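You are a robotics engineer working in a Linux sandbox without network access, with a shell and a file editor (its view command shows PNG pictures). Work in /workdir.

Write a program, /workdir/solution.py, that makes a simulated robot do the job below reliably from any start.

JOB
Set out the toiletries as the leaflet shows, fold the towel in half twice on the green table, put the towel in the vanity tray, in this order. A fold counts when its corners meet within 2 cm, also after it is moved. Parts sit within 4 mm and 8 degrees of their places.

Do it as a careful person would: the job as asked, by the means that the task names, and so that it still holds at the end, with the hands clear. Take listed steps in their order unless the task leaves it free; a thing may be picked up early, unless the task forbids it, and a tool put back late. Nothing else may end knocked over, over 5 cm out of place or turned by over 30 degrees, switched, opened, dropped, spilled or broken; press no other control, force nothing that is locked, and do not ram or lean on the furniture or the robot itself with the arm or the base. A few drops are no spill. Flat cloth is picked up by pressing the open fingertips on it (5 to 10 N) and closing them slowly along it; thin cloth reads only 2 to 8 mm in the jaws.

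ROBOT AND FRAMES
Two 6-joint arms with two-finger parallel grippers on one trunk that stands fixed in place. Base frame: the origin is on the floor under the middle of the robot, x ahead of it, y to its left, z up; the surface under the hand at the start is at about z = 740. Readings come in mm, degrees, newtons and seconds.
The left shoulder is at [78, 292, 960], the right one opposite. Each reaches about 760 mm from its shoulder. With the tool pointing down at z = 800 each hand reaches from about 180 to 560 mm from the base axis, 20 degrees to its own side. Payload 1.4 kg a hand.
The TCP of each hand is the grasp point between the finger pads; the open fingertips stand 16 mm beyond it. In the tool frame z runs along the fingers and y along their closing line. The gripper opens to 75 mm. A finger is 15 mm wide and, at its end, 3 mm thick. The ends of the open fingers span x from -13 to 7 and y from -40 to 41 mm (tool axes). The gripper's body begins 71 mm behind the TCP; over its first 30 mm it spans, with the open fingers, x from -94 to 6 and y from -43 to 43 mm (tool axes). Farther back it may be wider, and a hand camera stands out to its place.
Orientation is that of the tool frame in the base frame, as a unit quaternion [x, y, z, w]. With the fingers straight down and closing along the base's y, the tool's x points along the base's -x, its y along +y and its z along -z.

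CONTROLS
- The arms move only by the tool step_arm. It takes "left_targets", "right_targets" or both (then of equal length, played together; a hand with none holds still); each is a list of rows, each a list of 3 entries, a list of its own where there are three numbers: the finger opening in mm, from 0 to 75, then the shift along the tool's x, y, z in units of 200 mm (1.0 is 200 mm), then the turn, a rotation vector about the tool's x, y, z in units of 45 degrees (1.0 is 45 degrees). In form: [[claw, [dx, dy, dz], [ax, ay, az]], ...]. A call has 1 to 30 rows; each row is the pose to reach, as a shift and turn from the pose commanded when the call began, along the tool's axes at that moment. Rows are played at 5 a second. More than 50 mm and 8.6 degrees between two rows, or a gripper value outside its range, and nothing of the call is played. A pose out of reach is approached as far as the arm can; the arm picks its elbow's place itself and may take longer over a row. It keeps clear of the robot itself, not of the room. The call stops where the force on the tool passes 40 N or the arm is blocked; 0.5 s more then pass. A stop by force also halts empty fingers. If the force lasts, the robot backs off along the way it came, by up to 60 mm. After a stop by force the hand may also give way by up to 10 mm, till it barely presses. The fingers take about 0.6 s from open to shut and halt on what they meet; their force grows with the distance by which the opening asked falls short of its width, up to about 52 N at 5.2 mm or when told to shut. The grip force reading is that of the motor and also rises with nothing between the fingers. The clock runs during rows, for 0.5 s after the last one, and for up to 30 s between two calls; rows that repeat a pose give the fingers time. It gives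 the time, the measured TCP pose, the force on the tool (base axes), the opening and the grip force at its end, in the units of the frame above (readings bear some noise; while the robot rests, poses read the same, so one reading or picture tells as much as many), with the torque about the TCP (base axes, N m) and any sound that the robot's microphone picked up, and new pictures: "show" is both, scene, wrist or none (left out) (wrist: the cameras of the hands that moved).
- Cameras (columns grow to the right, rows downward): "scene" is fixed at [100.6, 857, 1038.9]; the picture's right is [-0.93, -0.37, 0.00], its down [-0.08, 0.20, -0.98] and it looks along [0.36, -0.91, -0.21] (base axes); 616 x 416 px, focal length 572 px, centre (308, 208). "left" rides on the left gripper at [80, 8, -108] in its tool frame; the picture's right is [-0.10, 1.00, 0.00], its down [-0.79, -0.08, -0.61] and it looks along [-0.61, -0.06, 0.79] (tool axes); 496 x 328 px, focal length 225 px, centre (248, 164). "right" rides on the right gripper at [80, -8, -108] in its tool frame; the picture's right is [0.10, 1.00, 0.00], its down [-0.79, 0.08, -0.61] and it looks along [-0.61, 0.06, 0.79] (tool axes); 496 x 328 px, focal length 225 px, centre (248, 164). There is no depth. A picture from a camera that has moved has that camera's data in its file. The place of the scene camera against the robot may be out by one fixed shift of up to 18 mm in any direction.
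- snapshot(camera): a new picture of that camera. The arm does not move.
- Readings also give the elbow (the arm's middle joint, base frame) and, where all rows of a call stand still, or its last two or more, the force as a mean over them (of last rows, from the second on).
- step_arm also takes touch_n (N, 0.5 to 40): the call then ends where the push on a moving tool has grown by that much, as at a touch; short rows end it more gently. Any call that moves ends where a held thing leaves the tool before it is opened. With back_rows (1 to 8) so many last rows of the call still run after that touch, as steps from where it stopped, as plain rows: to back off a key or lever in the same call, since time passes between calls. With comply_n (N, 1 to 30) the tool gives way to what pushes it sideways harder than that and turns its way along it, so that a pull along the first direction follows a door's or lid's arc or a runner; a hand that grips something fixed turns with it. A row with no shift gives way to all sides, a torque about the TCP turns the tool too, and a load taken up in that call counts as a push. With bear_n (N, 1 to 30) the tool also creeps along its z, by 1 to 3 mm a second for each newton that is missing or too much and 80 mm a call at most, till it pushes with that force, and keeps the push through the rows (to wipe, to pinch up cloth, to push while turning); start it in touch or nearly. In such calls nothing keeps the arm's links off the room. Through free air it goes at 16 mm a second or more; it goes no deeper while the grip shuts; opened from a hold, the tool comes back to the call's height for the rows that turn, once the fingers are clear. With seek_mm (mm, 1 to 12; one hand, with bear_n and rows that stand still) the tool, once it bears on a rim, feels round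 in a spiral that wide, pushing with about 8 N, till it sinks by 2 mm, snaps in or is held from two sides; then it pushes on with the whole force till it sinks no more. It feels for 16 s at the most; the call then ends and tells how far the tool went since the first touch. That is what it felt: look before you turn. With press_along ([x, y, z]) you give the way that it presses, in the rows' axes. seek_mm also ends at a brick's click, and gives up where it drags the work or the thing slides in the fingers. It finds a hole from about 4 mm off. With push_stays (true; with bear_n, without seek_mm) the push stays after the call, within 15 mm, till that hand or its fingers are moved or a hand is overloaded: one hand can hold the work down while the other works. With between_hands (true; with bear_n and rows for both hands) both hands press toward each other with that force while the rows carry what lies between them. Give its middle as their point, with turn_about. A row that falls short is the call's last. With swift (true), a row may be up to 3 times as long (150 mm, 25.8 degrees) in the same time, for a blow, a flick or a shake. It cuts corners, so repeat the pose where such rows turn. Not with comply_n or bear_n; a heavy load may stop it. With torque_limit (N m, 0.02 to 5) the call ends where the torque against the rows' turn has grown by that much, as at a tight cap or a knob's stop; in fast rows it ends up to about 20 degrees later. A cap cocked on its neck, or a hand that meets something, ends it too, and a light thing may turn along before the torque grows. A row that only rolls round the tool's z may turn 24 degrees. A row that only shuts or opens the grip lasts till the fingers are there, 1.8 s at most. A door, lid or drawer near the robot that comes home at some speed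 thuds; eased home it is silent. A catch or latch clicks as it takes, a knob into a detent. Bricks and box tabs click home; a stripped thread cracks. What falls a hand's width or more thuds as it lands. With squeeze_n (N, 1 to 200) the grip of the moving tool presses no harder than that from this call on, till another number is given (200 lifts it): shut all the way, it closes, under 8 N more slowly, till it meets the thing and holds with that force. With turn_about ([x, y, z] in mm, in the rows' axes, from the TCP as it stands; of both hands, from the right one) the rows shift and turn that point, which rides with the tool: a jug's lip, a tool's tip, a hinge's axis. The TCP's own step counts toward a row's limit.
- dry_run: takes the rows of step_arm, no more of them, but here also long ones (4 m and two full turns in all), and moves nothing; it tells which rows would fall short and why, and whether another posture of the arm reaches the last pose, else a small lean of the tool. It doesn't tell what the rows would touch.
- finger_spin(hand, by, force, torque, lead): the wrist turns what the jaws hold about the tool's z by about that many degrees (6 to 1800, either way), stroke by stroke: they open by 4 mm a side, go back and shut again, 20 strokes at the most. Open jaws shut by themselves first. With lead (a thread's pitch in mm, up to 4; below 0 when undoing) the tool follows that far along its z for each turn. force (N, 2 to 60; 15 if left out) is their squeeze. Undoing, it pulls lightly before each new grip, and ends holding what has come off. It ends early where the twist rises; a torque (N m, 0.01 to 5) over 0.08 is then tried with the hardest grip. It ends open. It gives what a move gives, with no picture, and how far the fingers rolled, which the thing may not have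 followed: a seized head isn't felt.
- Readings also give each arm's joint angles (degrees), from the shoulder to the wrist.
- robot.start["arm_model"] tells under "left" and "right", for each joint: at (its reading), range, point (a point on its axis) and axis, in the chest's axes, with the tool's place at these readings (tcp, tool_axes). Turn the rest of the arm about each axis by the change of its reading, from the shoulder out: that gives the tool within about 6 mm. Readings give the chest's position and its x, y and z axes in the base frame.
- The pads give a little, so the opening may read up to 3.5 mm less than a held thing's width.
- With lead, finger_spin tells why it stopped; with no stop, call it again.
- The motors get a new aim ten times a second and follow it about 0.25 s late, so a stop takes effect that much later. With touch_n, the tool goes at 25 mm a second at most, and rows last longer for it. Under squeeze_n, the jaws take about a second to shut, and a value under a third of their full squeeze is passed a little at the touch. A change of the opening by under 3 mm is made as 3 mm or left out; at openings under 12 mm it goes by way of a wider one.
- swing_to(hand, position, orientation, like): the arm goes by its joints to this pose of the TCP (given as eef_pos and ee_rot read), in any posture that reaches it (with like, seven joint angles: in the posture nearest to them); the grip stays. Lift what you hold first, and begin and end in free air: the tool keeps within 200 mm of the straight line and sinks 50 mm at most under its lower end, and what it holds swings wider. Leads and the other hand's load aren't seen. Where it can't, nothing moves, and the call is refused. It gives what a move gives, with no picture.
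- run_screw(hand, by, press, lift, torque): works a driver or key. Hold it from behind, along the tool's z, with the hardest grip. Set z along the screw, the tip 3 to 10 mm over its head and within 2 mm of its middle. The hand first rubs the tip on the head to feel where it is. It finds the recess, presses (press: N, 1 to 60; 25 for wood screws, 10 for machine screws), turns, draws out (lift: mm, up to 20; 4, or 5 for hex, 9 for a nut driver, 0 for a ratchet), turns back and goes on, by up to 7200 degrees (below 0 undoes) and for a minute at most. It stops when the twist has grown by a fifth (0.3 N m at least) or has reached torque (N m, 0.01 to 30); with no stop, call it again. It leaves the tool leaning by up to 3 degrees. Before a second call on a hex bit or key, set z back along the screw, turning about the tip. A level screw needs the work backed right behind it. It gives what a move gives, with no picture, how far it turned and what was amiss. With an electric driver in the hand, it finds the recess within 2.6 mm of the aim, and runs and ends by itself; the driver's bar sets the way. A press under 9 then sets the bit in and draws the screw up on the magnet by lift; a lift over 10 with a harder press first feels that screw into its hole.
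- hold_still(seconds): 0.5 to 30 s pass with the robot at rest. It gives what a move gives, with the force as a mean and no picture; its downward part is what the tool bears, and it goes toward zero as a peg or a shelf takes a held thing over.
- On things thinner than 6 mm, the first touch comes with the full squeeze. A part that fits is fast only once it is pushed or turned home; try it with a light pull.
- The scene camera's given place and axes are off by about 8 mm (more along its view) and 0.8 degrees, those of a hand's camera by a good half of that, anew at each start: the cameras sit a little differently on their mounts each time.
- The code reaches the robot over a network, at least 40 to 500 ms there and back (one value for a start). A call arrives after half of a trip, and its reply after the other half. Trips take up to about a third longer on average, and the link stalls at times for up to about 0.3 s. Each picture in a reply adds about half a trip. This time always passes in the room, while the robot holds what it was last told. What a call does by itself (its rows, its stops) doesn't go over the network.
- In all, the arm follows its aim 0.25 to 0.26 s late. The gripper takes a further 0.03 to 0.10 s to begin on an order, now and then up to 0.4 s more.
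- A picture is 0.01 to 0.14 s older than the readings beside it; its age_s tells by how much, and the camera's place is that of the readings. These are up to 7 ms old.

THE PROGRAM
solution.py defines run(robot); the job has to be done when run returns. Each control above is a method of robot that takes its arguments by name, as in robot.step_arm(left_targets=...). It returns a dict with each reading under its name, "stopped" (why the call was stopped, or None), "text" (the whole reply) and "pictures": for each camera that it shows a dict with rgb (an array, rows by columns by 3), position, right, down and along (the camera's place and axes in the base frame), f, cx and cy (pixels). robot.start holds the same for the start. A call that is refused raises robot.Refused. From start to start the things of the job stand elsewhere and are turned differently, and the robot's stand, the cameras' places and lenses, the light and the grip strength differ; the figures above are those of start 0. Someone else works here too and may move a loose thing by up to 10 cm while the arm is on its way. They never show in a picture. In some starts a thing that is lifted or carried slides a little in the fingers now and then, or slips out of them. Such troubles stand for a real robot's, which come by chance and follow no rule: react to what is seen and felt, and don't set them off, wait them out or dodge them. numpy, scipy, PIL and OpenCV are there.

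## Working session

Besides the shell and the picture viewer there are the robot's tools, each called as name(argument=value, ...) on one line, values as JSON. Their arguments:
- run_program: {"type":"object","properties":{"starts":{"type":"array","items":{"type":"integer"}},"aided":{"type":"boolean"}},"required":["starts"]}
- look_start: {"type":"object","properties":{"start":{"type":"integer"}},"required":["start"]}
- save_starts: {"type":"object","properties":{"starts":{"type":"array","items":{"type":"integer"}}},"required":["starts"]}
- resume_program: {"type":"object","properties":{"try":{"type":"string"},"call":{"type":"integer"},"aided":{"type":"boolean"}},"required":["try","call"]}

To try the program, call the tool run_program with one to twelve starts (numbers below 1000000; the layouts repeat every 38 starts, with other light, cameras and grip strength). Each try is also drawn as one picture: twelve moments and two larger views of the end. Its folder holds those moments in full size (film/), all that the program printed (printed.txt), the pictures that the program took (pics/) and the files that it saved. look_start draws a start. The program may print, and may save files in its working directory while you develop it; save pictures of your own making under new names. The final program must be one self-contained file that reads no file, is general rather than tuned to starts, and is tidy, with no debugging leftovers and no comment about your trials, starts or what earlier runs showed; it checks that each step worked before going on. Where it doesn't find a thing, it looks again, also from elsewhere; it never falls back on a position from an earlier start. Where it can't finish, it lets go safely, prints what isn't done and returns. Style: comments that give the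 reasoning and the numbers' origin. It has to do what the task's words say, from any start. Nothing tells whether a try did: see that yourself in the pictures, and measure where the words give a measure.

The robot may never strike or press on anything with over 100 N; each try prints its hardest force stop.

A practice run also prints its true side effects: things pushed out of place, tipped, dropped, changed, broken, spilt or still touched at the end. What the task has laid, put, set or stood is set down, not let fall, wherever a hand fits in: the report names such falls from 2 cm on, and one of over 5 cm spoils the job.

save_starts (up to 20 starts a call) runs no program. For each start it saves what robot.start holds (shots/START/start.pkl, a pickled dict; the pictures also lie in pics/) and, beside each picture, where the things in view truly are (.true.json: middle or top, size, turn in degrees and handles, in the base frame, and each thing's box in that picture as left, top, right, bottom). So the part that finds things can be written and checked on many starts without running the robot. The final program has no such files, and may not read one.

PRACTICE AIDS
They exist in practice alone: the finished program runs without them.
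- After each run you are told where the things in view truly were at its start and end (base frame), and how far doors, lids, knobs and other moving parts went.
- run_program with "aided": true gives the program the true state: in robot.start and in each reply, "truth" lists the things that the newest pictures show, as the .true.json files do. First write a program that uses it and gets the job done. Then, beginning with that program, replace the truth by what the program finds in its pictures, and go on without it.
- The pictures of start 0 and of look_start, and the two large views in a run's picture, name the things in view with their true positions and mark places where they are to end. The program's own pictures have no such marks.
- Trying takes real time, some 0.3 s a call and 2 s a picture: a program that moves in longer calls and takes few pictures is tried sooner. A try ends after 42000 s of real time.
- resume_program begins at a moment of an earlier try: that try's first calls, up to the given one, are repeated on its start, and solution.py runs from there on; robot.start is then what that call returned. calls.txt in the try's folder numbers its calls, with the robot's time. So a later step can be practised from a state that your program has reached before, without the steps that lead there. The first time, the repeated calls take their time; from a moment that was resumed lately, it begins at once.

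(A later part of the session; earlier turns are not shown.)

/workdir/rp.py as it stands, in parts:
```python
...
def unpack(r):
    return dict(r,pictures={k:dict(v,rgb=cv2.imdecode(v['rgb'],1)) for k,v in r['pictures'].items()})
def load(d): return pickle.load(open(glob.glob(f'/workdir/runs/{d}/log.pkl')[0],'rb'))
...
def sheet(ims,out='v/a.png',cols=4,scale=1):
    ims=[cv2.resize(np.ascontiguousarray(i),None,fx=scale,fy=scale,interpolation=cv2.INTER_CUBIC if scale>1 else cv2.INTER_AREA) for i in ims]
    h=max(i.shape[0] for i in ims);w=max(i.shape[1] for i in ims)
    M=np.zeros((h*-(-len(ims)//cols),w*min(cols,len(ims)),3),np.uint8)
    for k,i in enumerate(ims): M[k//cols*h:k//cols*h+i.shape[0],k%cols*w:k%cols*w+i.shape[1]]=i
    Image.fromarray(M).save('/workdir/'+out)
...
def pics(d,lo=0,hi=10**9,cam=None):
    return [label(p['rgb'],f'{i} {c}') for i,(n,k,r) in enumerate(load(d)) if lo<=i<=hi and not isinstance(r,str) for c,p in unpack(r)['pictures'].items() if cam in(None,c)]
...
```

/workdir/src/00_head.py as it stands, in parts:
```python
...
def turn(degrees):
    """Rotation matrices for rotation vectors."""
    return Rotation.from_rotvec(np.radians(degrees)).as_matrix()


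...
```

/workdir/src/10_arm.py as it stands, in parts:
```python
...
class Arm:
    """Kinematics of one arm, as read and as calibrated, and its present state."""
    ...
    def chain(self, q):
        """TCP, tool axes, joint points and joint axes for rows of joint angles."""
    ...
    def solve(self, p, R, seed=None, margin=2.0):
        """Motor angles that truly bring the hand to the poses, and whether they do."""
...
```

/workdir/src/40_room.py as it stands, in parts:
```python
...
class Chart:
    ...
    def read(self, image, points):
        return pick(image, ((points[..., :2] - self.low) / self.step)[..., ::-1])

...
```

run_program(starts=[0,1,2,3,9,12,17,18,19,27,33,34], aided=true)

```text
start 0: the program ran to its end; ended at 255 s after 181 calls; force stops 0; side effects: none; picture: runs/017_start0/film.png
truly, at the start (base frame, mm): lotion bottle middle [371.0, 185.0, 779.0], turned 177.0 degrees; mouthwash bottle middle [467.0, 154.0, 779.0], turned 16.0 degrees; bath gel bottle middle [321.0, -171.0, 779.0], turned -171.0 degrees; dental kit middle [473.0, -358.0, 785.0], turned 52.0 degrees; wrapped soap middle [318.0, 3.0, 750.0], turned -2.0 degrees; towel middle [483.0, 265.0, 760.0], its own corners [[502.0, 305.0, 743.0], [526.0, 184.0, 744.0], [438.0, 149.0, 744.0], [431.0, 386.0, 743.0]], 31% lying open; green table top [630.0, 170.0, 740.0], turned -90.0 degrees; vanity tray top [520.0, -91.0, 746.0], turned -90.0 degrees; vanity tray middle [520.0, -125.0, 752.0], turned -90.0 degrees
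truly, at the end (base frame, mm): lotion bottle middle [630.0, -228.0, 787.0], turned 118.0 degrees; mouthwash bottle middle [579.0, -228.0, 787.0], turned -25.0 degrees; bath gel bottle middle [529.0, -229.0, 787.0], turned 158.0 degrees; dental kit middle [480.0, -228.0, 793.0], turned 90.0 degrees; wrapped soap middle [418.0, -229.0, 768.0], turned -47.0 degrees; towel middle [483.0, 265.0, 760.0], its own corners [[502.0, 305.0, 743.0], [526.0, 185.0, 744.0], [438.0, 149.0, 744.0], [431.0, 386.0, 743.0]], 31% lying open; green table top [630.0, 170.0, 740.0], turned -90.0 degrees; vanity tray top [520.0, -91.0, 746.0], turned -90.0 degrees; vanity tray middle [520.0, -125.0, 752.0], turned -90.0 degrees

start 1: the program ran to its end; ended at 274 s after 177 calls; force stops 0; side effects: none; picture: runs/017_start1/film.png
truly, at the start (base frame, mm): lotion bottle middle [430.0, 69.0, 779.0], turned 90.0 degrees; mouthwash bottle middle [443.0, -75.0, 779.0], turned 164.0 degrees; bath gel bottle middle [449.0, -278.0, 779.0], turned 85.0 degrees; dental kit middle [400.0, -146.0, 785.0], turned -89.0 degrees; wrapped soap middle [544.0, -404.0, 750.0], turned -158.0 degrees; towel middle [536.0, 372.0, 762.0], its own corners [[544.0, 408.0, 743.0], [600.0, 292.0, 743.0], [539.0, 264.0, 770.0], [454.0, 470.0, 743.0]], 30% lying open; green table top [730.0, 170.0, 740.0], turned -90.0 degrees; vanity tray top [620.0, -91.0, 746.0], turned -90.0 degrees; vanity tray middle [620.0, -125.0, 752.0], turned -90.0 degrees
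truly, at the end (base frame, mm): lotion bottle middle [730.0, -229.0, 787.0], turned 41.0 degrees; mouthwash bottle middle [679.0, -228.0, 787.0], turned 133.0 degrees; bath gel bottle middle [631.0, -228.0, 787.0], turned 85.0 degrees; dental kit middle [579.0, -228.0, 793.0], turned -89.0 degrees; wrapped soap middle [520.0, -229.0, 768.0], turned -166.0 degrees; towel middle [536.0, 372.0, 762.0], its own corners [[544.0, 408.0, 743.0], [600.0, 292.0, 743.0], [539.0, 264.0, 770.0], [454.0, 470.0, 743.0]], 30% lying open; green table top [730.0, 170.0, 740.0], turned -90.0 degrees; vanity tray top [620.0, -91.0, 746.0], turned -90.0 degrees

start 2: the program ran to its end; ended at 255 s after 149 calls; force stops 0; side effects: none; picture: runs/017_start2/film.png
truly, at the start (base frame, mm): lotion bottle middle [329.0, -387.0, 779.0], turned 47.0 degrees; mouthwash bottle middle [305.0, 117.0, 779.0], turned 123.0 degrees; bath gel bottle middle [391.0, 57.0, 779.0], turned -28.0 degrees; dental kit middle [236.0, -207.0, 785.0], turned 74.0 degrees; wrapped soap middle [214.0, -274.0, 750.0], turned -172.0 degrees; towel middle [309.0, 242.0, 759.0], its own corners [[315.0, 272.0, 743.0], [362.0, 170.0, 744.0], [271.0, 117.0, 743.0], [235.0, 356.0, 743.0]], 32% lying open; green table top [530.0, 120.0, 740.0], turned -90.0 degrees; vanity tray top [420.0, -141.0, 746.0], turned -90.0 degrees; vanity tray middle [420.0, -175.0, 752.0], turned -90.0 degrees; leaflet middle [695.0, -27.0, 873.0], turned -86.0 degrees
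truly, at the end (base frame, mm): lotion bottle middle [530.0, -277.0, 787.0], turned 63.0 degrees; mouthwash bottle middle [479.0, -278.0, 787.0], turned 98.0 degrees; bath gel bottle middle [429.0, -279.0, 787.0], turned -81.0 degrees; dental kit middle [379.0, -279.0, 793.0], turned 91.0 degrees; wrapped soap middle [214.0, -274.0, 750.0], turned -172.0 degrees; towel middle [309.0, 242.0, 759.0], its own corners [[315.0, 272.0, 743.0], [362.0, 170.0, 744.0], [271.0, 116.0, 743.0], [235.0, 356.0, 743.0]], 32% lying open; green table top [530.0, 120.0, 740.0], turned -90.0 degrees; vanity tray top [420.0, -141.0, 746.0], turned -90.0 degrees; vanity tray middle [420.0, -175.0, 752.0], turned -90.0 degrees
._r, n)(**k)
             ~~~~~~~~~~~~~~~~^^^^^
           ~~~~~~~~~~~~^^
Refused: row 4 steps farther than a row can; nothing moved

start 3: the program ran to its end; ended at 244 s after 173 calls; force stops 0; side effects: none; picture: runs/017_start3/film.png
truly, at the start (base frame, mm): lotion bottle middle [403.0, 119.0, 779.0], turned -58.0 degrees; mouthwash bottle middle [442.0, -349.0, 779.0], turned -98.0 degrees; bath gel bottle middle [524.0, 89.0, 779.0], turned -15.0 degrees; dental kit middle [383.0, -205.0, 785.0], turned 98.0 degrees; wrapped soap middle [372.0, -386.0, 750.0], turned 74.0 degrees; towel middle [537.0, 314.0, 761.0], its own corners [[525.0, 342.0, 743.0], [629.0, 270.0, 743.0], [586.0, 215.0, 754.0], [420.0, 358.0, 743.0]], 29% lying open; green table top [680.0, 120.0, 740.0], turned -90.0 degrees; vanity tray top [570.0, -141.0, 746.0], turned -90.0 degrees; vanity tray middle [570.0, -175.0, 752.0], turned -90.0 degrees
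truly, at the end (base frame, mm): lotion bottle middle [679.0, -279.0, 787.0], turned -113.0 degrees; mouthwash bottle middle [629.0, -278.0, 787.0], turned -83.0 degrees; bath gel bottle middle [579.0, -278.0, 787.0], turned -60.0 degrees; dental kit middle [530.0, -279.0, 793.0], turned 90.0 degrees; wrapped soap middle [470.0, -280.0, 768.0], turned 93.0 degrees; towel middle [537.0, 314.0, 761.0], its own corners [[525.0, 342.0, 743.0], [629.0, 270.0, 743.0], [586.0, 215.0, 754.0], [420.0, 358.0, 743.0]], 29% lying open; green table top [680.0, 120.0, 740.0], turned -90.0 degrees; vanity tray top [570.0, -141.0, 746.0], turned -90.0 degrees; vanity tray middle [570.0, -175.0, 752.0], turned -90.0 degrees

start 9: the program ran to its end; ended at 326 s after 229 calls; force stops 0; side effects: none; picture: runs/017_start9/film.png
truly, at the start (base frame, mm): lotion bottle middle [239.0, -109.0, 779.0], turned 94.0 degrees; mouthwash bottle middle [379.0, 67.0, 779.0], turned 176.0 degrees; bath gel bottle middle [258.0, 101.0, 779.0], turned -32.0 degrees; dental kit middle [236.0, -182.0, 785.0], turned 63.0 degrees; wrapped soap middle [343.0, -515.0, 750.0], turned -89.0 degrees; towel middle [398.0, 163.0, 763.0], its own corners [[398.0, 198.0, 743.0], [476.0, 95.0, 743.0], [415.0, 68.0, 784.0], [299.0, 239.0, 743.0]], 28% lying open; green table top [530.0, 70.0, 740.0], turned -90.0 degrees; vanity tray top [420.0, -191.0, 746.0], turned -90.0 degrees; vanity tray middle [420.0, -225.0, 752.0], turned -90.0 degrees; leaflet middle [706.0, -175.0, 873.0], turned -86.0 degrees
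truly, at the end (base frame, mm): lotion bottle middle [533.0, -328.0, 787.0], turned 47.0 degrees; mouthwash bottle middle [484.0, -328.0, 787.0], turned 120.0 degrees; bath gel bottle middle [434.0, -329.0, 787.0], turned -98.0 degrees; dental kit middle [385.0, -330.0, 793.0], turned 91.0 degrees; wrapped soap middle [298.0, -343.0, 774.0], turned 11.0 degrees; towel middle [398.0, 163.0, 763.0], its own corners [[398.0, 198.0, 743.0], [476.0, 95.0, 743.0], [415.0, 68.0, 784.0], [299.0, 239.0, 743.0]], 28% lying open; green table top [530.0, 70.0, 740.0], turned -90.0 degrees; vanity tray top [423.0, -191.0, 746.0], turned -89.0 degrees; vanity tray middle [424.0, -225.0, 752.0], turned -89.0 degrees
._r, n)(**k)
             ~~~~~~~~~~~~~~~~^^^^^
           ~~~~~~~~~~~~^^
Refused: row 2 steps farther than a row can; nothing moved

start 12: the program ran to its end; ended at 238 s after 152 calls; force stops 0; side effects: none; picture: runs/017_start12/film.png
truly, at the start (base frame, mm): lotion bottle middle [290.0, 30.0, 779.0], turned -125.0 degrees; mouthwash bottle middle [487.0, 19.0, 779.0], turned 154.0 degrees; bath gel bottle middle [298.0, -378.0, 779.0], turned -109.0 degrees; dental kit middle [380.0, -458.0, 785.0], turned -127.0 degrees; wrapped soap middle [368.0, -540.0, 750.0], turned -67.0 degrees; towel middle [415.0, 198.0, 761.0], its own corners [[430.0, 236.0, 743.0], [464.0, 119.0, 744.0], [377.0, 79.0, 743.0], [354.0, 315.0, 743.0]], 31% lying open; green table top [580.0, 20.0, 740.0], turned -90.0 degrees; vanity tray top [470.0, -241.0, 746.0], turned -90.0 degrees; vanity tray middle [470.0, -275.0, 752.0], turned -90.0 degrees
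truly, at the end (base frame, mm): lotion bottle middle [579.0, -379.0, 787.0], turned 167.0 degrees; mouthwash bottle middle [529.0, -378.0, 787.0], turned 97.0 degrees; bath gel bottle middle [480.0, -379.0, 787.0], turned -86.0 degrees; dental kit middle [430.0, -378.0, 793.0], turned -90.0 degrees; wrapped soap middle [369.0, -377.0, 768.0], turned -45.0 degrees; towel middle [415.0, 198.0, 761.0], its own corners [[430.0, 236.0, 743.0], [464.0, 119.0, 744.0], [377.0, 79.0, 743.0], [354.0, 315.0, 743.0]], 31% lying open; green table top [580.0, 20.0, 740.0], turned -90.0 degrees; vanity tray top [470.0, -241.0, 746.0], turned -90.0 degrees; vanity tray middle [470.0, -275.0, 752.0], turned -90.0 degrees

start 17: the program ran to its end; ended at 308 s after 182 calls; force stops 0; side effects: none; picture: runs/017_start17/film.png
truly, at the start (base frame, mm): lotion bottle middle [343.0, 144.0, 779.0], turned -38.0 degrees; mouthwash bottle middle [360.0, -269.0, 779.0], turned 141.0 degrees; bath gel bottle middle [286.0, 198.0, 779.0], turned 143.0 degrees; dental kit middle [213.0, -78.0, 785.0], turned -50.0 degrees; wrapped soap middle [214.0, -268.0, 750.0], turned 136.0 degrees; towel middle [309.0, 397.0, 760.0], its own corners [[325.0, 437.0, 743.0], [358.0, 317.0, 744.0], [266.0, 276.0, 743.0], [247.0, 525.0, 743.0]], 32% lying open; green table top [530.0, 220.0, 740.0], turned -90.0 degrees; vanity tray top [420.0, -41.0, 746.0], turned -90.0 degrees; vanity tray middle [420.0, -75.0, 752.0], turned -90.0 degrees
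truly, at the end (base frame, mm): lotion bottle middle [529.0, -179.0, 787.0], turned -78.0 degrees; mouthwash bottle middle [479.0, -178.0, 787.0], turned 138.0 degrees; bath gel bottle middle [429.0, -178.0, 787.0], turned 97.0 degrees; dental kit middle [380.0, -179.0, 793.0], turned -90.0 degrees; wrapped soap middle [214.0, -268.0, 750.0], turned 136.0 degrees; towel middle [309.0, 397.0, 760.0], its own corners [[325.0, 437.0, 743.0], [358.0, 317.0, 744.0], [266.0, 276.0, 743.0], [247.0, 525.0, 743.0]], 32% lying open; green table top [530.0, 220.0, 740.0], turned -90.0 degrees; vanity tray top [420.0, -41.0, 746.0], turned -90.0 degrees; vanity tray middle [420.0, -75.0, 752.0], turned -90.0 degrees
._r, n)(**k)
             ~~~~~~~~~~~~~~~~^^^^^
           ~~~~~~~~~~~~^^
Refused: row 4 steps farther than a row can; nothing moved

start 18: the program ran to its end; ended at 259 s after 176 calls; force stops 0; side effects: none; picture: runs/017_start18/film.png
truly, at the start (base frame, mm): lotion bottle middle [430.0, 13.0, 779.0], turned 128.0 degrees; mouthwash bottle middle [344.0, -117.0, 779.0], turned 152.0 degrees; bath gel bottle middle [405.0, -411.0, 779.0], turned -161.0 degrees; dental kit middle [360.0, -515.0, 785.0], turned 126.0 degrees; wrapped soap middle [334.0, -284.0, 750.0], turned 35.0 degrees; towel middle [524.0, 189.0, 762.0], its own corners [[513.0, 224.0, 743.0], [621.0, 156.0, 743.0], [572.0, 96.0, 769.0], [410.0, 230.0, 743.0]], 28% lying open; green table top [630.0, 70.0, 740.0], turned -90.0 degrees; vanity tray top [520.0, -191.0, 746.0], turned -90.0 degrees; vanity tray middle [520.0, -225.0, 752.0], turned -90.0 degrees
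truly, at the end (base frame, mm): lotion bottle middle [630.0, -328.0, 787.0], turned 85.0 degrees; mouthwash bottle middle [579.0, -328.0, 787.0], turned 120.0 degrees; bath gel bottle middle [530.0, -329.0, 787.0], turned -140.0 degrees; dental kit middle [480.0, -329.0, 793.0], turned 90.0 degrees; wrapped soap middle [420.0, -330.0, 768.0], turned 30.0 degrees; towel middle [524.0, 189.0, 762.0], its own corners [[513.0, 224.0, 743.0], [621.0, 156.0, 743.0], [572.0, 96.0, 769.0], [410.0, 230.0, 743.0]], 28% lying open; vanity tray top [520.0, -191.0, 746.0], turned -90.0 degrees; vanity tray middle [520.0, -225.0, 752.0], turned -90.0 degrees

start 19: the program ran to its end; ended at 72 s after 44 calls; force stops 0; side effects: none; picture: runs/017_start19/film.png
truly, at the start (base frame, mm): lotion bottle middle [235.0, 246.0, 779.0], turned -159.0 degrees; mouthwash bottle middle [397.0, 119.0, 779.0], turned -100.0 degrees; bath gel bottle middle [389.0, 295.0, 779.0], turned -135.0 degrees; dental kit middle [433.0, 67.0, 785.0], turned -46.0 degrees; wrapped soap middle [536.0, -25.0, 750.0], turned -45.0 degrees; towel middle [313.0, 524.0, 761.0], its own corners [[291.0, 548.0, 743.0], [411.0, 520.0, 744.0], [382.0, 442.0, 765.0], [192.0, 518.0, 743.0]], 29% lying open; green table top [467.0, 495.0, 740.0], turned -45.0 degrees; vanity tray top [573.0, 233.0, 746.0], turned -45.0 degrees
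truly, at the end (base frame, mm): lotion bottle middle [235.0, 246.0, 779.0], turned -159.0 degrees; mouthwash bottle middle [397.0, 119.0, 779.0], turned -100.0 degrees; bath gel bottle middle [389.0, 295.0, 779.0], turned -135.0 degrees; dental kit middle [433.0, 67.0, 785.0], turned -46.0 degrees; wrapped soap middle [536.0, -25.0, 750.0], turned -45.0 degrees; towel middle [313.0, 524.0, 761.0], its own corners [[291.0, 548.0, 743.0], [411.0, 520.0, 744.0], [382.0, 442.0, 765.0], [192.0, 518.0, 743.0]], 29% lying open; green table top [467.0, 495.0, 740.0], turned -45.0 degrees; vanity tray top [573.0, 233.0, 746.0], turned -45.0 degrees; vanity tray middle [598.0, 209.0, 752.0], turned -45.0 degrees
le "solution.py", line 1198, in bring
    arm, grasp, goal, axes = self.plan(item)
                             ~~~~~~~~~^^^^^^
  File "solution.py", line 1114, in plan
    raise Failure("the %s cannot be brought to its well" % item.name)
<run_path>.Failure: the lotion cannot be brought to its well

start 27: the program ran to its end; ended at 250 s after 171 calls; force stops 0; side effects: none; picture: runs/017_start27/film.png
truly, at the start (base frame, mm): lotion bottle middle [306.0, 49.0, 779.0], turned 71.0 degrees; mouthwash bottle middle [393.0, 148.0, 779.0], turned -16.0 degrees; bath gel bottle middle [375.0, 214.0, 779.0], turned 80.0 degrees; dental kit middle [314.0, -73.0, 785.0], turned -21.0 degrees; wrapped soap middle [325.0, -300.0, 750.0], turned -52.0 degrees; towel middle [502.0, 281.0, 761.0], its own corners [[509.0, 315.0, 743.0], [551.0, 198.0, 744.0], [473.0, 180.0, 775.0], [433.0, 384.0, 743.0]], 30% lying open; green table top [630.0, 170.0, 740.0], turned -90.0 degrees; vanity tray top [520.0, -91.0, 746.0], turned -90.0 degrees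; vanity tray middle [520.0, -125.0, 752.0], turned -90.0 degrees
truly, at the end (base frame, mm): lotion bottle middle [629.0, -228.0, 787.0], turned 15.0 degrees; mouthwash bottle middle [579.0, -228.0, 787.0], turned -53.0 degrees; bath gel bottle middle [529.0, -228.0, 787.0], turned 39.0 degrees; dental kit middle [480.0, -227.0, 793.0], turned -90.0 degrees; wrapped soap middle [419.0, -229.0, 768.0], turned -54.0 degrees; towel middle [502.0, 281.0, 761.0], its own corners [[509.0, 315.0, 743.0], [551.0, 198.0, 744.0], [473.0, 180.0, 775.0], [433.0, 384.0, 743.0]], 30% lying open; green table top [630.0, 170.0, 740.0], turned -90.0 degrees; vanity tray top [520.0, -91.0, 746.0], turned -90.0 degrees; vanity tray middle [520.0, -125.0, 752.0], turned -90.0 degrees

start 33: the program ran to its end; ended at 335 s after 203 calls; force stops 0; side effects: none; picture: runs/017_start33/film.png
truly, at the start (base frame, mm): lotion bottle middle [295.0, -3.0, 779.0], turned -53.0 degrees; mouthwash bottle middle [284.0, -90.0, 779.0], turned 28.0 degrees; bath gel bottle middle [320.0, 138.0, 779.0], turned 10.0 degrees; dental kit middle [434.0, 41.0, 785.0], turned 151.0 degrees; wrapped soap middle [359.0, -408.0, 750.0], turned 85.0 degrees; towel middle [373.0, 310.0, 760.0], its own corners [[378.0, 341.0, 743.0], [365.0, 189.0, 743.0], [362.0, 202.0, 755.0], [301.0, 406.0, 743.0]], 30% lying open; green table top [580.0, 120.0, 740.0], turned -90.0 degrees; vanity tray top [470.0, -141.0, 746.0], turned -90.0 degrees; vanity tray middle [470.0, -175.0, 752.0], turned -90.0 degrees; leaflet middle [732.0, -59.0, 873.0], turned -88.0 degrees
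truly, at the end (base frame, mm): lotion bottle middle [579.0, -279.0, 787.0], turned -108.0 degrees; mouthwash bottle middle [530.0, -278.0, 787.0], turned -11.0 degrees; bath gel bottle middle [479.0, -279.0, 787.0], turned -56.0 degrees; dental kit middle [429.0, -277.0, 793.0], turned 90.0 degrees; wrapped soap middle [369.0, -279.0, 768.0], turned 110.0 degrees; towel middle [373.0, 310.0, 760.0], its own corners [[378.0, 341.0, 743.0], [365.0, 189.0, 743.0], [362.0, 202.0, 755.0], [301.0, 406.0, 743.0]], 30% lying open; green table top [580.0, 120.0, 740.0], turned -90.0 degrees; vanity tray top [470.0, -141.0, 746.0], turned -90.0 degrees; vanity tray middle [470.0, -175.0, 752.0], turned -90.0 degrees

start 34: the program ran to its end; ended at 257 s after 170 calls; force stops 0; side effects: none; picture: runs/017_start34/film.png
truly, at the start (base frame, mm): lotion bottle middle [498.0, 31.0, 779.0], turned -170.0 degrees; mouthwash bottle middle [346.0, 171.0, 779.0], turned -61.0 degrees; bath gel bottle middle [416.0, 131.0, 779.0], turned 146.0 degrees; dental kit middle [448.0, 84.0, 785.0], turned 20.0 degrees; wrapped soap middle [630.0, -22.0, 750.0], turned -7.0 degrees; towel middle [227.0, 544.0, 760.0], its own corners [[207.0, 569.0, 743.0], [317.0, 527.0, 743.0], [287.0, 434.0, 745.0], [108.0, 564.0, 743.0]], 31% lying open; green table top [431.0, 530.0, 740.0], turned -45.0 degrees; vanity tray top [538.0, 268.0, 746.0], turned -45.0 degrees; vanity tray middle [562.0, 244.0, 752.0], turned -45.0 degrees; leaflet middle [693.0, 540.0, 873.0], turned -50.0 degrees
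truly, at the end (base frame, mm): lotion bottle middle [713.0, 249.0, 787.0], turned 137.0 degrees; mouthwash bottle middle [679.0, 214.0, 787.0], turned -15.0 degrees; bath gel bottle middle [643.0, 178.0, 787.0], turned -174.0 degrees; dental kit middle [606.0, 143.0, 793.0], turned 135.0 degrees; wrapped soap middle [565.0, 100.0, 768.0], turned 7.0 degrees; towel middle [227.0, 544.0, 760.0], its own corners [[207.0, 569.0, 743.0], [317.0, 527.0, 743.0], [287.0, 434.0, 745.0], [108.0, 564.0, 743.0]], 31% lying open; green table top [431.0, 530.0, 740.0], turned -45.0 degrees; vanity tray top [538.0, 268.0, 746.0], turned -45.0 degrees
```

```bash
cd /workdir; grep -vE "cal view|adjust" runs/017_start1/notes.txt | cut -c1-230 | head -60; for s in 0 2 3 9 12 17 18 27 33 34; do echo == $s $(grep -c "  above" runs/017_start$s/notes.txt); grep -E "TROUBLE|STOPPED|unreached|>>|REFUSED|real" runs/017_start$s/notes.txt | cut -c1-200; done
```

```text
[40] find lotion 0.54 [0.56 0.96] [415.9  70.  741.5] [ 0. -0.  1.] [0.54]
[40] rest lotion 0.53 [0.55 0.96] [416.3  70.3 740.3] off truth [-0.7  1.5  0.3  0.   0. ]
[40] find mouthwash 0.55 [0.56 0.96] [427.8 -74.1 741.7] [-0. -0.  1.] [0.54]
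[40] rest mouthwash 0.53 [0.55 0.96] [427.9 -74.3 740.8] off truth [-2.3  0.9  0.8  0.   0. ]
[40] find bath gel 0.57 [0.58 0.96] [ 434.4 -278.3  742.3] [0.   0.01 1.  ] [0.57]
[40] rest bath gel 0.55 [0.57 0.94] [ 434.9 -278.6  740.5] off truth [-1.3 -0.4  0.5  0.   0. ]
[40] find dental kit 0.46 [0.47 0.96] [ 385.3 -147.7  740.4] [-0.01  0.01  1.  ] [0.46 0.45 0.43 0.29]
[40] rest dental kit 0.46 [0.47 0.96] [ 384.9 -147.3  740.1] off truth [-2.3 -1.1  0.1  1.9  0. ]
[40] find soap 0.62 [0.63 0.97] [ 528.3 -404.4  742. ] [-0.01  0.01  1.  ] [0.62]
[40] rest soap 0.61 [0.62 0.97] [ 529.7 -405.6  740.3] off truth [-1.5 -1.5  0.3  0.   0. ]
[40] plan lotion right pitch 45.00 yaws 51.23 0.00 cost 36.13 direct
[44] rest lotion 0.35 [0.38 0.89] [418.7  75.7 741.1] off truth [1.7 6.8 1.1 0.  0. ]
[48] rest lotion 0.32 [0.34 0.89] [416.3  72.3 740. ] off truth [-0.7  3.5 -0.   0.   0. ]
[48] rest lotion 0.32 [0.34 0.94] [415.3  71.  740. ] off truth [-1.8  2.2  0.   0.   0. ]
[50] gripped lotion 29.00 30.00 hand off [-3.32  0.45  0.8 ]
[53] aim same 0.27 [-0.2   0.46 -0.06] slid 0.38 [0.51 0.34 4.08] [3.03 0.49] tray 7 3 False [-0.14 -3.7   0.54] off truth [10.6 -8.6  6.5  0.   1. ]
[54]   above [ 6.17  0.19 -0.06]
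[56]   settled [-0.36 -0.26  2.35]
[57]   lowered [ 5.6   1.29 -1.8 ]
[58]   pressed [ 5.69  2.16 -3.4 ]
[59] aim same 0.29 [-3.29 -0.81 -0.15] slid 0.37 [-9.87 -0.43  1.05] [10.62  0.06] tray 49 12 False [-1.07  1.21 -2.62] off truth [ 2.9 -0.6  0.9  0.   5. ]
[61] aim same 0.25 [-0.12 -0.77 -1.7 ] slid 0.38 [-10.44  -0.4    1.31] [12.89 -0.19] tray 49 6 False [-0.26 -0.06  1.89] off truth [ 3.9 -0.5  0.5  0.   8. ]
[62]   above [ 0.44 -0.71 -1.44]
[66]   settled [0.02 0.06 3.62]
[67]   lowered [  0.29   1.07 -15.7 ]
[68]   pressed [ -0.23   0.96 -19.14]
[72] placed lotion 0.24 [0.26 0.89] [-3.17  0.79  0.32] truth [-0. -0.  2. -0. -0.]
[72] plan mouthwash right pitch 35.00 yaws 32.24 0.00 cost 28.09 direct
[76] rest mouthwash 0.42 [0.45 0.89] [430.6 -72.1 740.4] off truth [0.4 3.1 0.4 0.  0. ]
[80] rest mouthwash 0.49 [0.53 0.89] [431.  -70.4 741.4] off truth [0.9 4.7 1.4 0.  0. ]
[80] rest mouthwash 0.42 [0.44 0.94] [430.3 -71.3 740.6] off truth [0.1 3.9 0.6 0.  0. ]
[82] gripped mouthwash 29.00 30.00 hand off [-0.58  2.12 -0.19]
[85] aim same 0.48 [-0.77 -0.08  1.24] slid 0.48 [-1.49 -0.28  1.4 ] [1.33 0.85] tray 71 12 False [-0.04 -0.72  1.75] off truth [ 3.2 -0.4 -0.5  0.   1. ]
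[86]   above [ 0.04  0.8  -6.39]
[90]   settled [-2.81 -0.41  1.94]
[91]   lowered [  0.33   1.05 -18.28]
[92]   pressed [  0.14   1.88 -19.61]
[96] placed mouthwash 0.29 [0.32 0.89] [ 2.03 -1.35  0.43] truth [-1.  1.  2. -0. -0.]
[96] plan bath gel right pitch 25.00 yaws 0.13 0.00 cost 20.13 direct
[100] rest bath gel 0.45 [0.48 0.89] [ 434.5 -278.6  740. ] off truth [-1.7 -0.5  0.   0.   0. ]
[104] rest bath gel 0.44 [0.52 0.78] [ 435.5 -277.   740.4] off truth [-0.7  1.2  0.4  0.   0. ]
[104] rest bath gel 0.42 [0.46 0.88] [ 434.7 -277.6  740.4] off truth [-1.5  0.6  0.4  0.   0. ]
[106] gripped bath gel 29.00 30.00 hand off [-4.51  0.35  0.1 ]
[109] aim same 0.36 [ 0.24 -0.27 -0.07] slid 0.39 [ 1.2  -0.2  -1.85] [ 2.16 -0.02] tray 74 7 False [-0.44  0.51 -0.3 ] off truth [ 0.3 -0.1  1.1  0.   0. ]
[110]   above [-2.69 -0.16  0.09]
[114]   settled [-2.    0.44  1.8 ]
[115]   lowered [  2.48   0.4  -15.49]
[116]   pressed [  3.07   0.25 -16.83]
[120] placed bath gel 0.39 [0.42 0.89] [ 5.57 -0.17  0.46] truth [ 1.  1.  2. -0. -0.]
[120] plan dental kit right pitch 15.00 yaws 2.86 0.00 cost 13.14 direct
[124] rest dental kit 0.48 [0.52 0.89] [ 387.  -146.1  740.1] off truth [-0.1  0.1  0.1  0.6  0. ]
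[128] rest dental kit 0.49 [0.53 0.89] [ 387.9 -145.1  740.5] off truth [0.8 1.1 0.5 0.7 0. ]
[128] rest dental kit 0.50 [0.52 0.94] [ 387.2 -145.5  740.3] off truth [0.1 0.7 0.3 0.8 0. ]
[130] gripped dental kit 34.10 34.00 hand off [-4.44  3.56 -1.12]
[133] aim same 0.50 [-0.57 -1.76  0.27] slid 0.51 [-0.29 -1.99 -0.57] [1.71 0.94] tray 70 3 False [-0.91 -0.47 -0.58] off truth [ 1.8  0.6 -0.6  0.2  2. ]
[134]   above [-3.21  0.4  -1.12]
[137]   settled [0.05 0.08 1.8 ]
[138]   lowered [10.29  0.54 -6.47]
[139]   pressed [13.44  0.9  -8.97]
[140] aim same 0.24 [ 1.47 -0.49  0.85] slid 0.54 [-21.48   1.51   4.99] [17.72 -0.98] tray 67 3 False [-1.81  1.73 -1.95] off truth [ 2.1 -0.4 -0.7 -0.8 12. ]
== 0 8
[181] real 295.77 cpu 13.52
== 2 5
[143]    >> step_arm right hand out of reach, approached as far as the arm can: row 3 (row 3: the arm would meet the robot's body; short by 12.0 mm and 0.0 degrees)
[144]    >> step_arm right hand out of reach, approached as far as the arm can: row 1 (row 1: the arm would meet the robot's body; short by 31.0 mm and 0.0 degrees)
[145]    >> step_arm right hand out of reach, approached as far as the arm can: row 1 (row 1: the arm would meet the robot's body; short by 44.0 mm and 1.0 degrees)
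[148] TROUBLE the soap was not gripped
[149] REFUSED step_arm row 4 steps farther than a row can; nothing moved
[149] real 263.63 cpu 12.18
== 3 7
[173] real 263.42 cpu 12.52
== 9 12
[133]    >> step_arm right hand out of reach, approached as far as the arm can: row 18 (row 18: the arm would meet the robot's body; short by 4.0 mm and 0.0 degrees)
[135]    >> step_arm right hand out of reach, approached as far as the arm can: row 3 (row 3: the arm would meet the robot's body; short by 5.0 mm and 0.0 degrees)
[136]    >> step_arm right hand out of reach, approached as far as the arm can: row 1 (row 1: the arm would meet the robot's body; short by 11.0 mm and 1.0 degrees)
[137]    >> step_arm right hand out of reach, approached as far as the arm can: row 1 (row 1: the arm would meet the robot's body; short by 10.0 mm and 1.0 degrees)
[138]    >> step_arm right hand out of reach, approached as far as the arm can: row 1 (row 1: the arm would meet the robot's body; short by 10.0 mm and 1.0 degrees)
[139]    >> step_arm right hand out of reach, approached as far as the arm can: row 1 (row 1: the arm would meet the robot's body; short by 9.0 mm and 1.0 degrees)
[146]    >> step_arm right hand out of reach, approached as far as the arm can: row 1 (row 1: the arm would meet the robot's body; short by 4.0 mm and 0.0 degrees)
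[214] TROUBLE the soap does not go into its well
[216]    >> step_arm heard: thud
[220]    >> step_arm right hand out of reach, approached as far as the arm can: row 1 (row 1: joint 4 at its end (1 is at the shoulder); short by 5.0 mm and 1.0 degrees)
[222]    >> step_arm right hand out of reach, approached as far as the arm can: row 1 (row 1: joint 4 at its end (1 is at the shoulder); short by 18.0 mm and 5.0 degrees)
[224]    >> step_arm right hand out of reach, approached as far as the arm can: row 1 (row 1: joint 4 at its end (1 is at the shoulder); short by 32.0 mm and 5.0 degrees)
[227]    >> step_arm right hand out of reach, approached as far as the arm can: row 1 (row 1: joint 4 at its end (1 is at the shoulder); short by 36.0 mm and 4.0 degrees)
[229] REFUSED step_arm row 2 steps farther than a row can; nothing moved
[229] real 362.94 cpu 14.16
== 12 5
[152] real 241.08 cpu 11.44
== 17 8
[176]    >> step_arm right hand out of reach, approached as far as the arm can: row 4 (row 4: the arm would meet the robot's body; short by 21.0 mm and 0.0 degrees)
[177]    >> step_arm right hand out of reach, approached as far as the arm can: row 1 (row 1: the arm would meet the robot's body; short by 30.0 mm and 0.0 degrees)
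[178]    >> step_arm right hand out of reach, approached as far as the arm can: row 1 (row 1: the arm would meet the robot's body; short by 46.0 mm and 0.0 degrees)
[181] TROUBLE the soap was not gripped
[182] REFUSED step_arm row 4 steps farther than a row can; nothing moved
[182] real 326.70 cpu 12.63
== 18 5
[176] real 294.33 cpu 24.16
== 27 6
[171] real 267.40 cpu 12.78
== 33 10
[203] real 369.04 cpu 13.82
== 34 6
[170] real 278.70 cpu 13.28
```

```bash
cd /workdir && cat > fr0.py <<'E'
from rp import *
rows=[]
for d in sorted(glob.glob('runs/017_*')):
    S=pickle.load(open(d+'/state.pkl','rb'))[0]; L=load(d[5:]); out=[]
    for i in range(42,len(L)):
        n,k,r=L[i]
        if n!='step_arm' or isinstance(r,str) or 'right_targets' not in k: continue
        if 'out of reach' in r['text']: break
        a,b=S[i-1][1],S[i][1]
        out.append(np.r_[i,len(k['right_targets']),b['q'],b['q']-a['q'],b['command']-b['q'],b['command']-a['command']])
    rows.append((d[9:],np.array(out)))
pickle.dump(rows,open('fr0.pkl','wb'))
for d,X in rows:
    if d=='start1':
        for x in X:
            if 52<x[0]<59 or 83<x[0]<93 or 108<x[0]<117 or 132<x[0]<139: print(int(x[0]),int(x[1]),x[3:6].round(0),'dq',x[8:12],'lag',x[14:20],'dc',x[20:24])
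E
python3 fr0.py; sed -n 1,12p src/dev.py >/dev/null; python3 - <<'E'
from rp import *
L=load('017_start2'); print(L[143][2]['text'][:900]); print(L[143][2].keys())
E
```

```text
54 5 [68. 48. 11.] dq [-0.15  0.9   0.2  -2.8 ] lag [-0.13 -0.2   0.45  2.15 -0.37 -0.21] dc [ -0.44  -5.74  16.98 -13.66]
55 1 [67. 48. 14.] dq [-0.   -0.86  0.22  2.7 ] lag [-0.11 -0.56 -0.9   2.09 -0.3   0.39] dc [ 0.03 -1.22 -1.13  2.65]
56 1 [69. 49. 10.] dq [ 0.15  1.85  0.94 -3.16] lag [-0.23 -2.29 -2.18  2.55 -0.29  0.39] dc [ 0.02  0.11 -0.35 -2.7 ]
57 7 [67. 50.  9.] dq [ 0.18 -1.37  0.25 -0.95] lag [ 0.1   2.07  0.4   0.3   0.28 -0.2 ] dc [ 0.51  2.99  2.83 -3.2 ]
58 3 [68. 50.  9.] dq [ 0.1   0.2  -0.01 -0.21] lag [-0.01  3.13  1.2   2.17  0.11 -0.11] dc [0.   1.26 0.79 1.67]
84 11 [63. 46. 33.] dq [-0.27 -0.03 -0.06 -0.37] lag [-0.01  0.73 -0.59 -0.28  0.28  0.41] dc [-24.12  41.36 -69.3   28.14]
86 4 [63. 51. 28.] dq [-0.13  0.87  0.62 -1.33] lag [-0.15 -0.17  0.03  0.68 -0.1   0.17] dc [-0.26 -0.88  5.57 -4.31]
87 1 [63. 48. 31.] dq [ 0.06 -0.37 -2.35  2.78] lag [-0.18 -1.04  1.29 -0.95  0.38 -0.44] dc [ 0.03 -1.24 -1.09  1.15]
88 1 [63. 50. 29.] dq [ 0.04  0.11  1.44 -1.26] lag [-0.18 -1.6   1.7  -1.32  0.18 -0.35] dc [ 0.04 -0.45  1.85 -1.63]
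89 1 [62. 51. 29.] dq [-0.04 -0.53  0.88 -0.56] lag [-0.11 -1.62  1.23 -1.13 -0.3   0.31] dc [ 0.04 -0.55  0.41 -0.37]
90 1 [64. 52. 25.] dq [ 0.07  1.38  1.65 -3.34] lag [-0.16 -2.67 -2.68  4.08  0.44  0.26] dc [ 0.02  0.32 -2.25  1.87]
91 7 [64. 52. 25.] dq [ 0.14  0.16 -0.25  0.08] lag [ 0.14  0.54  0.9  -0.73 -0.02  0.1 ] dc [ 0.44  3.37  3.33 -4.73]
92 3 [64. 52. 25.] dq [-0.05  0.01  0.32 -0.38] lag [ 0.19  1.69  1.27  0.81 -0.15 -0.  ] dc [0.   1.15 0.7  1.16]
110 4 [60. 52. 40.] dq [ 0.07  0.1   0.54 -0.03] lag [ 0.2   0.6   0.11 -0.62 -0.05 -0.13] dc [ 0.04 -0.16  3.99 -2.74]
111 1 [59. 52. 39.] dq [ 0.11 -0.15 -0.   -0.68] lag [ 0.18 -0.5  -0.94 -0.1   0.11  0.18] dc [ 0.09 -1.25 -1.06 -0.16]
112 1 [60. 52. 40.] dq [-0.34  0.14 -0.44  0.34] lag [-0.2   0.55 -0.9   0.74 -0.27 -0.37] dc [-0.72  1.19 -0.39  1.17]
113 1 [60. 52. 40.] dq [-0.02 -0.01  0.31  0.22] lag [-0.14 -0.63  0.29  0.71  0.4  -0.31] dc [ 0.04 -1.19  1.5   0.18]
114 1 [61. 54. 36.] dq [ 0.18  1.19  2.23 -3.75] lag [ 0.36 -1.69 -3.04  4.31  0.36  0.32] dc [ 0.68  0.13 -1.11 -0.14]
115 6 [61. 53. 37.] dq [-0.13  0.18 -0.83  0.27] lag [-0.15  0.52  1.48 -0.92 -0.25 -0.07] dc [-0.64  2.39  3.69 -4.96]
116 3 [61. 54. 35.] dq [ 0.1  -0.26  0.93 -1.09] lag [-0.25  1.85  1.18  0.96 -0.37 -0.07] dc [0.   1.07 0.63 0.79]
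134 5 [55. 56. 51.] dq [-0.11 -0.05  1.2  -0.58] lag [-0.17  0.75 -0.55 -0.07 -0.11  0.22] dc [-0.08 -2.07  7.74 -5.53]
135 1 [55. 55. 51.] dq [ 0.1   0.1  -0.93  0.77] lag [-0.23  0.74 -0.67  0.17  0.35 -0.29] dc [ 0.03  0.09 -1.04  1.01]
136 1 [55. 55. 51.] dq [-0.07  0.01 -0.14 -0.8 ] lag [-0.12  0.58 -0.64 -0.14  0.29 -0.33] dc [ 0.05 -0.15 -0.11 -1.11]
137 1 [56. 58. 47.] dq [ 0.08  0.91  3.11 -3.61] lag [-0.18 -0.44 -3.63  4.57  0.31 -0.33] dc [ 0.02 -0.12  0.13  1.11]
138 6 [55. 57. 46.] dq [ 0.08 -0.78 -0.84 -1.04] lag [ 0.13  1.48  1.49  0.39 -0.71  0.06] dc [ 0.39  1.14  4.28 -5.22]
time_s: 245.9
left_eef_pos: [265.2, 417.4, 998.8]
left_ee_rot: [-0.26, 0.966, 0.001, -0.007]
left_wrist_force: [-0.8, 1.1, -1.8]
left_ft_torque: [-0.02, -0.03, 0.01]
left_finger_gap: 75.1
left_gripper_force: 0.1
left_joint angles: [-29.7, 2.5, 0.0, 97.9, 80.3, 90.2, 0.4]
left_elbow: [87.0, 315.9, 1224.0]
right_eef_pos: [209.8, -272.7, 842.9]
right_ee_rot: [-0.606, 0.788, 0.057, 0.09]
right_wrist_force: [-0.1, 0.1, 2.0]
right_ft_torque: [0.0, 0.0, -0.02]
right_finger_gap: 63.6
right_gripper_force: 0.2
right_joint angles: [13.5, -22.2, 0.0, 153.4, 41.9, 79.8, -60.9]
right_elbow: [-17.0, -319.0, 1205.0]
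right hand out of reach, approached as far as the arm can: row 3 (row 3: the arm would meet the robot's body; short by 12.0 mm and 0.0 degrees)
right joints allow a turn about the tool's z of: [50.0, 0.0]
chest position: [-0.0, -0.1, 959.8]
chest axes: [[1.0, 0.0, 0.0], [0.0, 1.0, 0.0], [0.0
dict_keys(['stopped', 'text', 'time_s', 'left_eef_pos', 'left_ee_rot', 'left_wrist_force', 'left_ft_torque', 'left_finger_gap', 'left_gripper_force', 'left_joint angles', 'left_elbow', 'right_eef_pos', 'right_ee_rot', 'right_wrist_force', 'right_ft_torque', 'right_finger_gap', 'right_gripper_force', 'right_joint angles', 'right_elbow', 'right hand out of reach, approached as far as the arm can', "right joints allow a turn about the tool's z of", 'chest position', 'chest axes', 'truth', 'pictures'])
```

```bash
cd /workdir && cat > fr0.py <<'E'
from rp import *
rows=[]
for d in sorted(glob.glob('runs/%s_*'%sys.argv[1])):
    S=pickle.load(open(d+'/state.pkl','rb'))[0]; L=load(d[5:]); out=[]
    A=Arm('right',unpack(L[0][2])); prev=None
    for i in range(5,len(L)):
        n,k,r=L[i]
        if isinstance(r,str) or 'out of reach' in r['text']: break
        prev=A.q.copy(); A.read(r)
        if n!='step_arm' or 'right_targets' not in k: continue
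        a,b=S[i-1][1],S[i][1]
        T=k['right_targets']; m=max(len(T)-4,0)
        p,R=A.chain(a['command'])[:2]; 
        row=lambda t:(p[0]+R[0]@np.array(t[1])*200,R[0]@turn(np.array(t[2])*45))
        last=b['command']-(A.solve(*row(T[-2]),b['command'],margin=-5)[0] if len(T)>1 else a['command'])
        B=Arm.__new__(Arm); B.__dict__.update(A.__dict__); nxt=np.full(6,np.nan)
        if i+1<len(L) and L[i+1][0]=='snapshot': B.read(L[i+1][2]); nxt=B.q-A.q
        out.append(np.r_[i,len(T),A.q,A.q-prev,b['command']-A.q,b['command']-a['command'],A.q-a['q'],last,nxt,A.opening,A.force])
    rows.append((d[9:],np.array(out)))
pickle.dump(rows,open('fr0.pkl','wb'))
for d,X in rows:
    if d=='start1':
        for x in X:
            if 51<x[0]<59 or 83<x[0]<92 or 107<x[0]<116 or 131<x[0]<139: print(int(x[0]),int(x[1]),x[3:6].round(0),'moved',x[9:12],'lag',x[15:18],'dc',x[21:24],'err',x[27:30],'later',x[39:42],x[-3:])
E
python3 fr0.py 017; python3 - <<'E'
from rp import *
sheet([p for i in (44,48,53,59,85,109,133,140) for p in pics('017_start1',i,i)],cols=4,scale=.85)
E
```

```text
Traceback (most recent call last):
  File "/workdir/fr0.py", line 9, in <module>
    prev=A.q.copy(); A.read(r)
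                     ~~~~~~^^^
  File "/workdir/src/10_arm.py", line 115, in read
    q = np.array(reply[self.name + "_joint angles"])[self.joints]
                 ~~~~~^^^^^^^^^^^^^^^^^^^^^^^^^^^^^
KeyError: 'right_joint angles'
```

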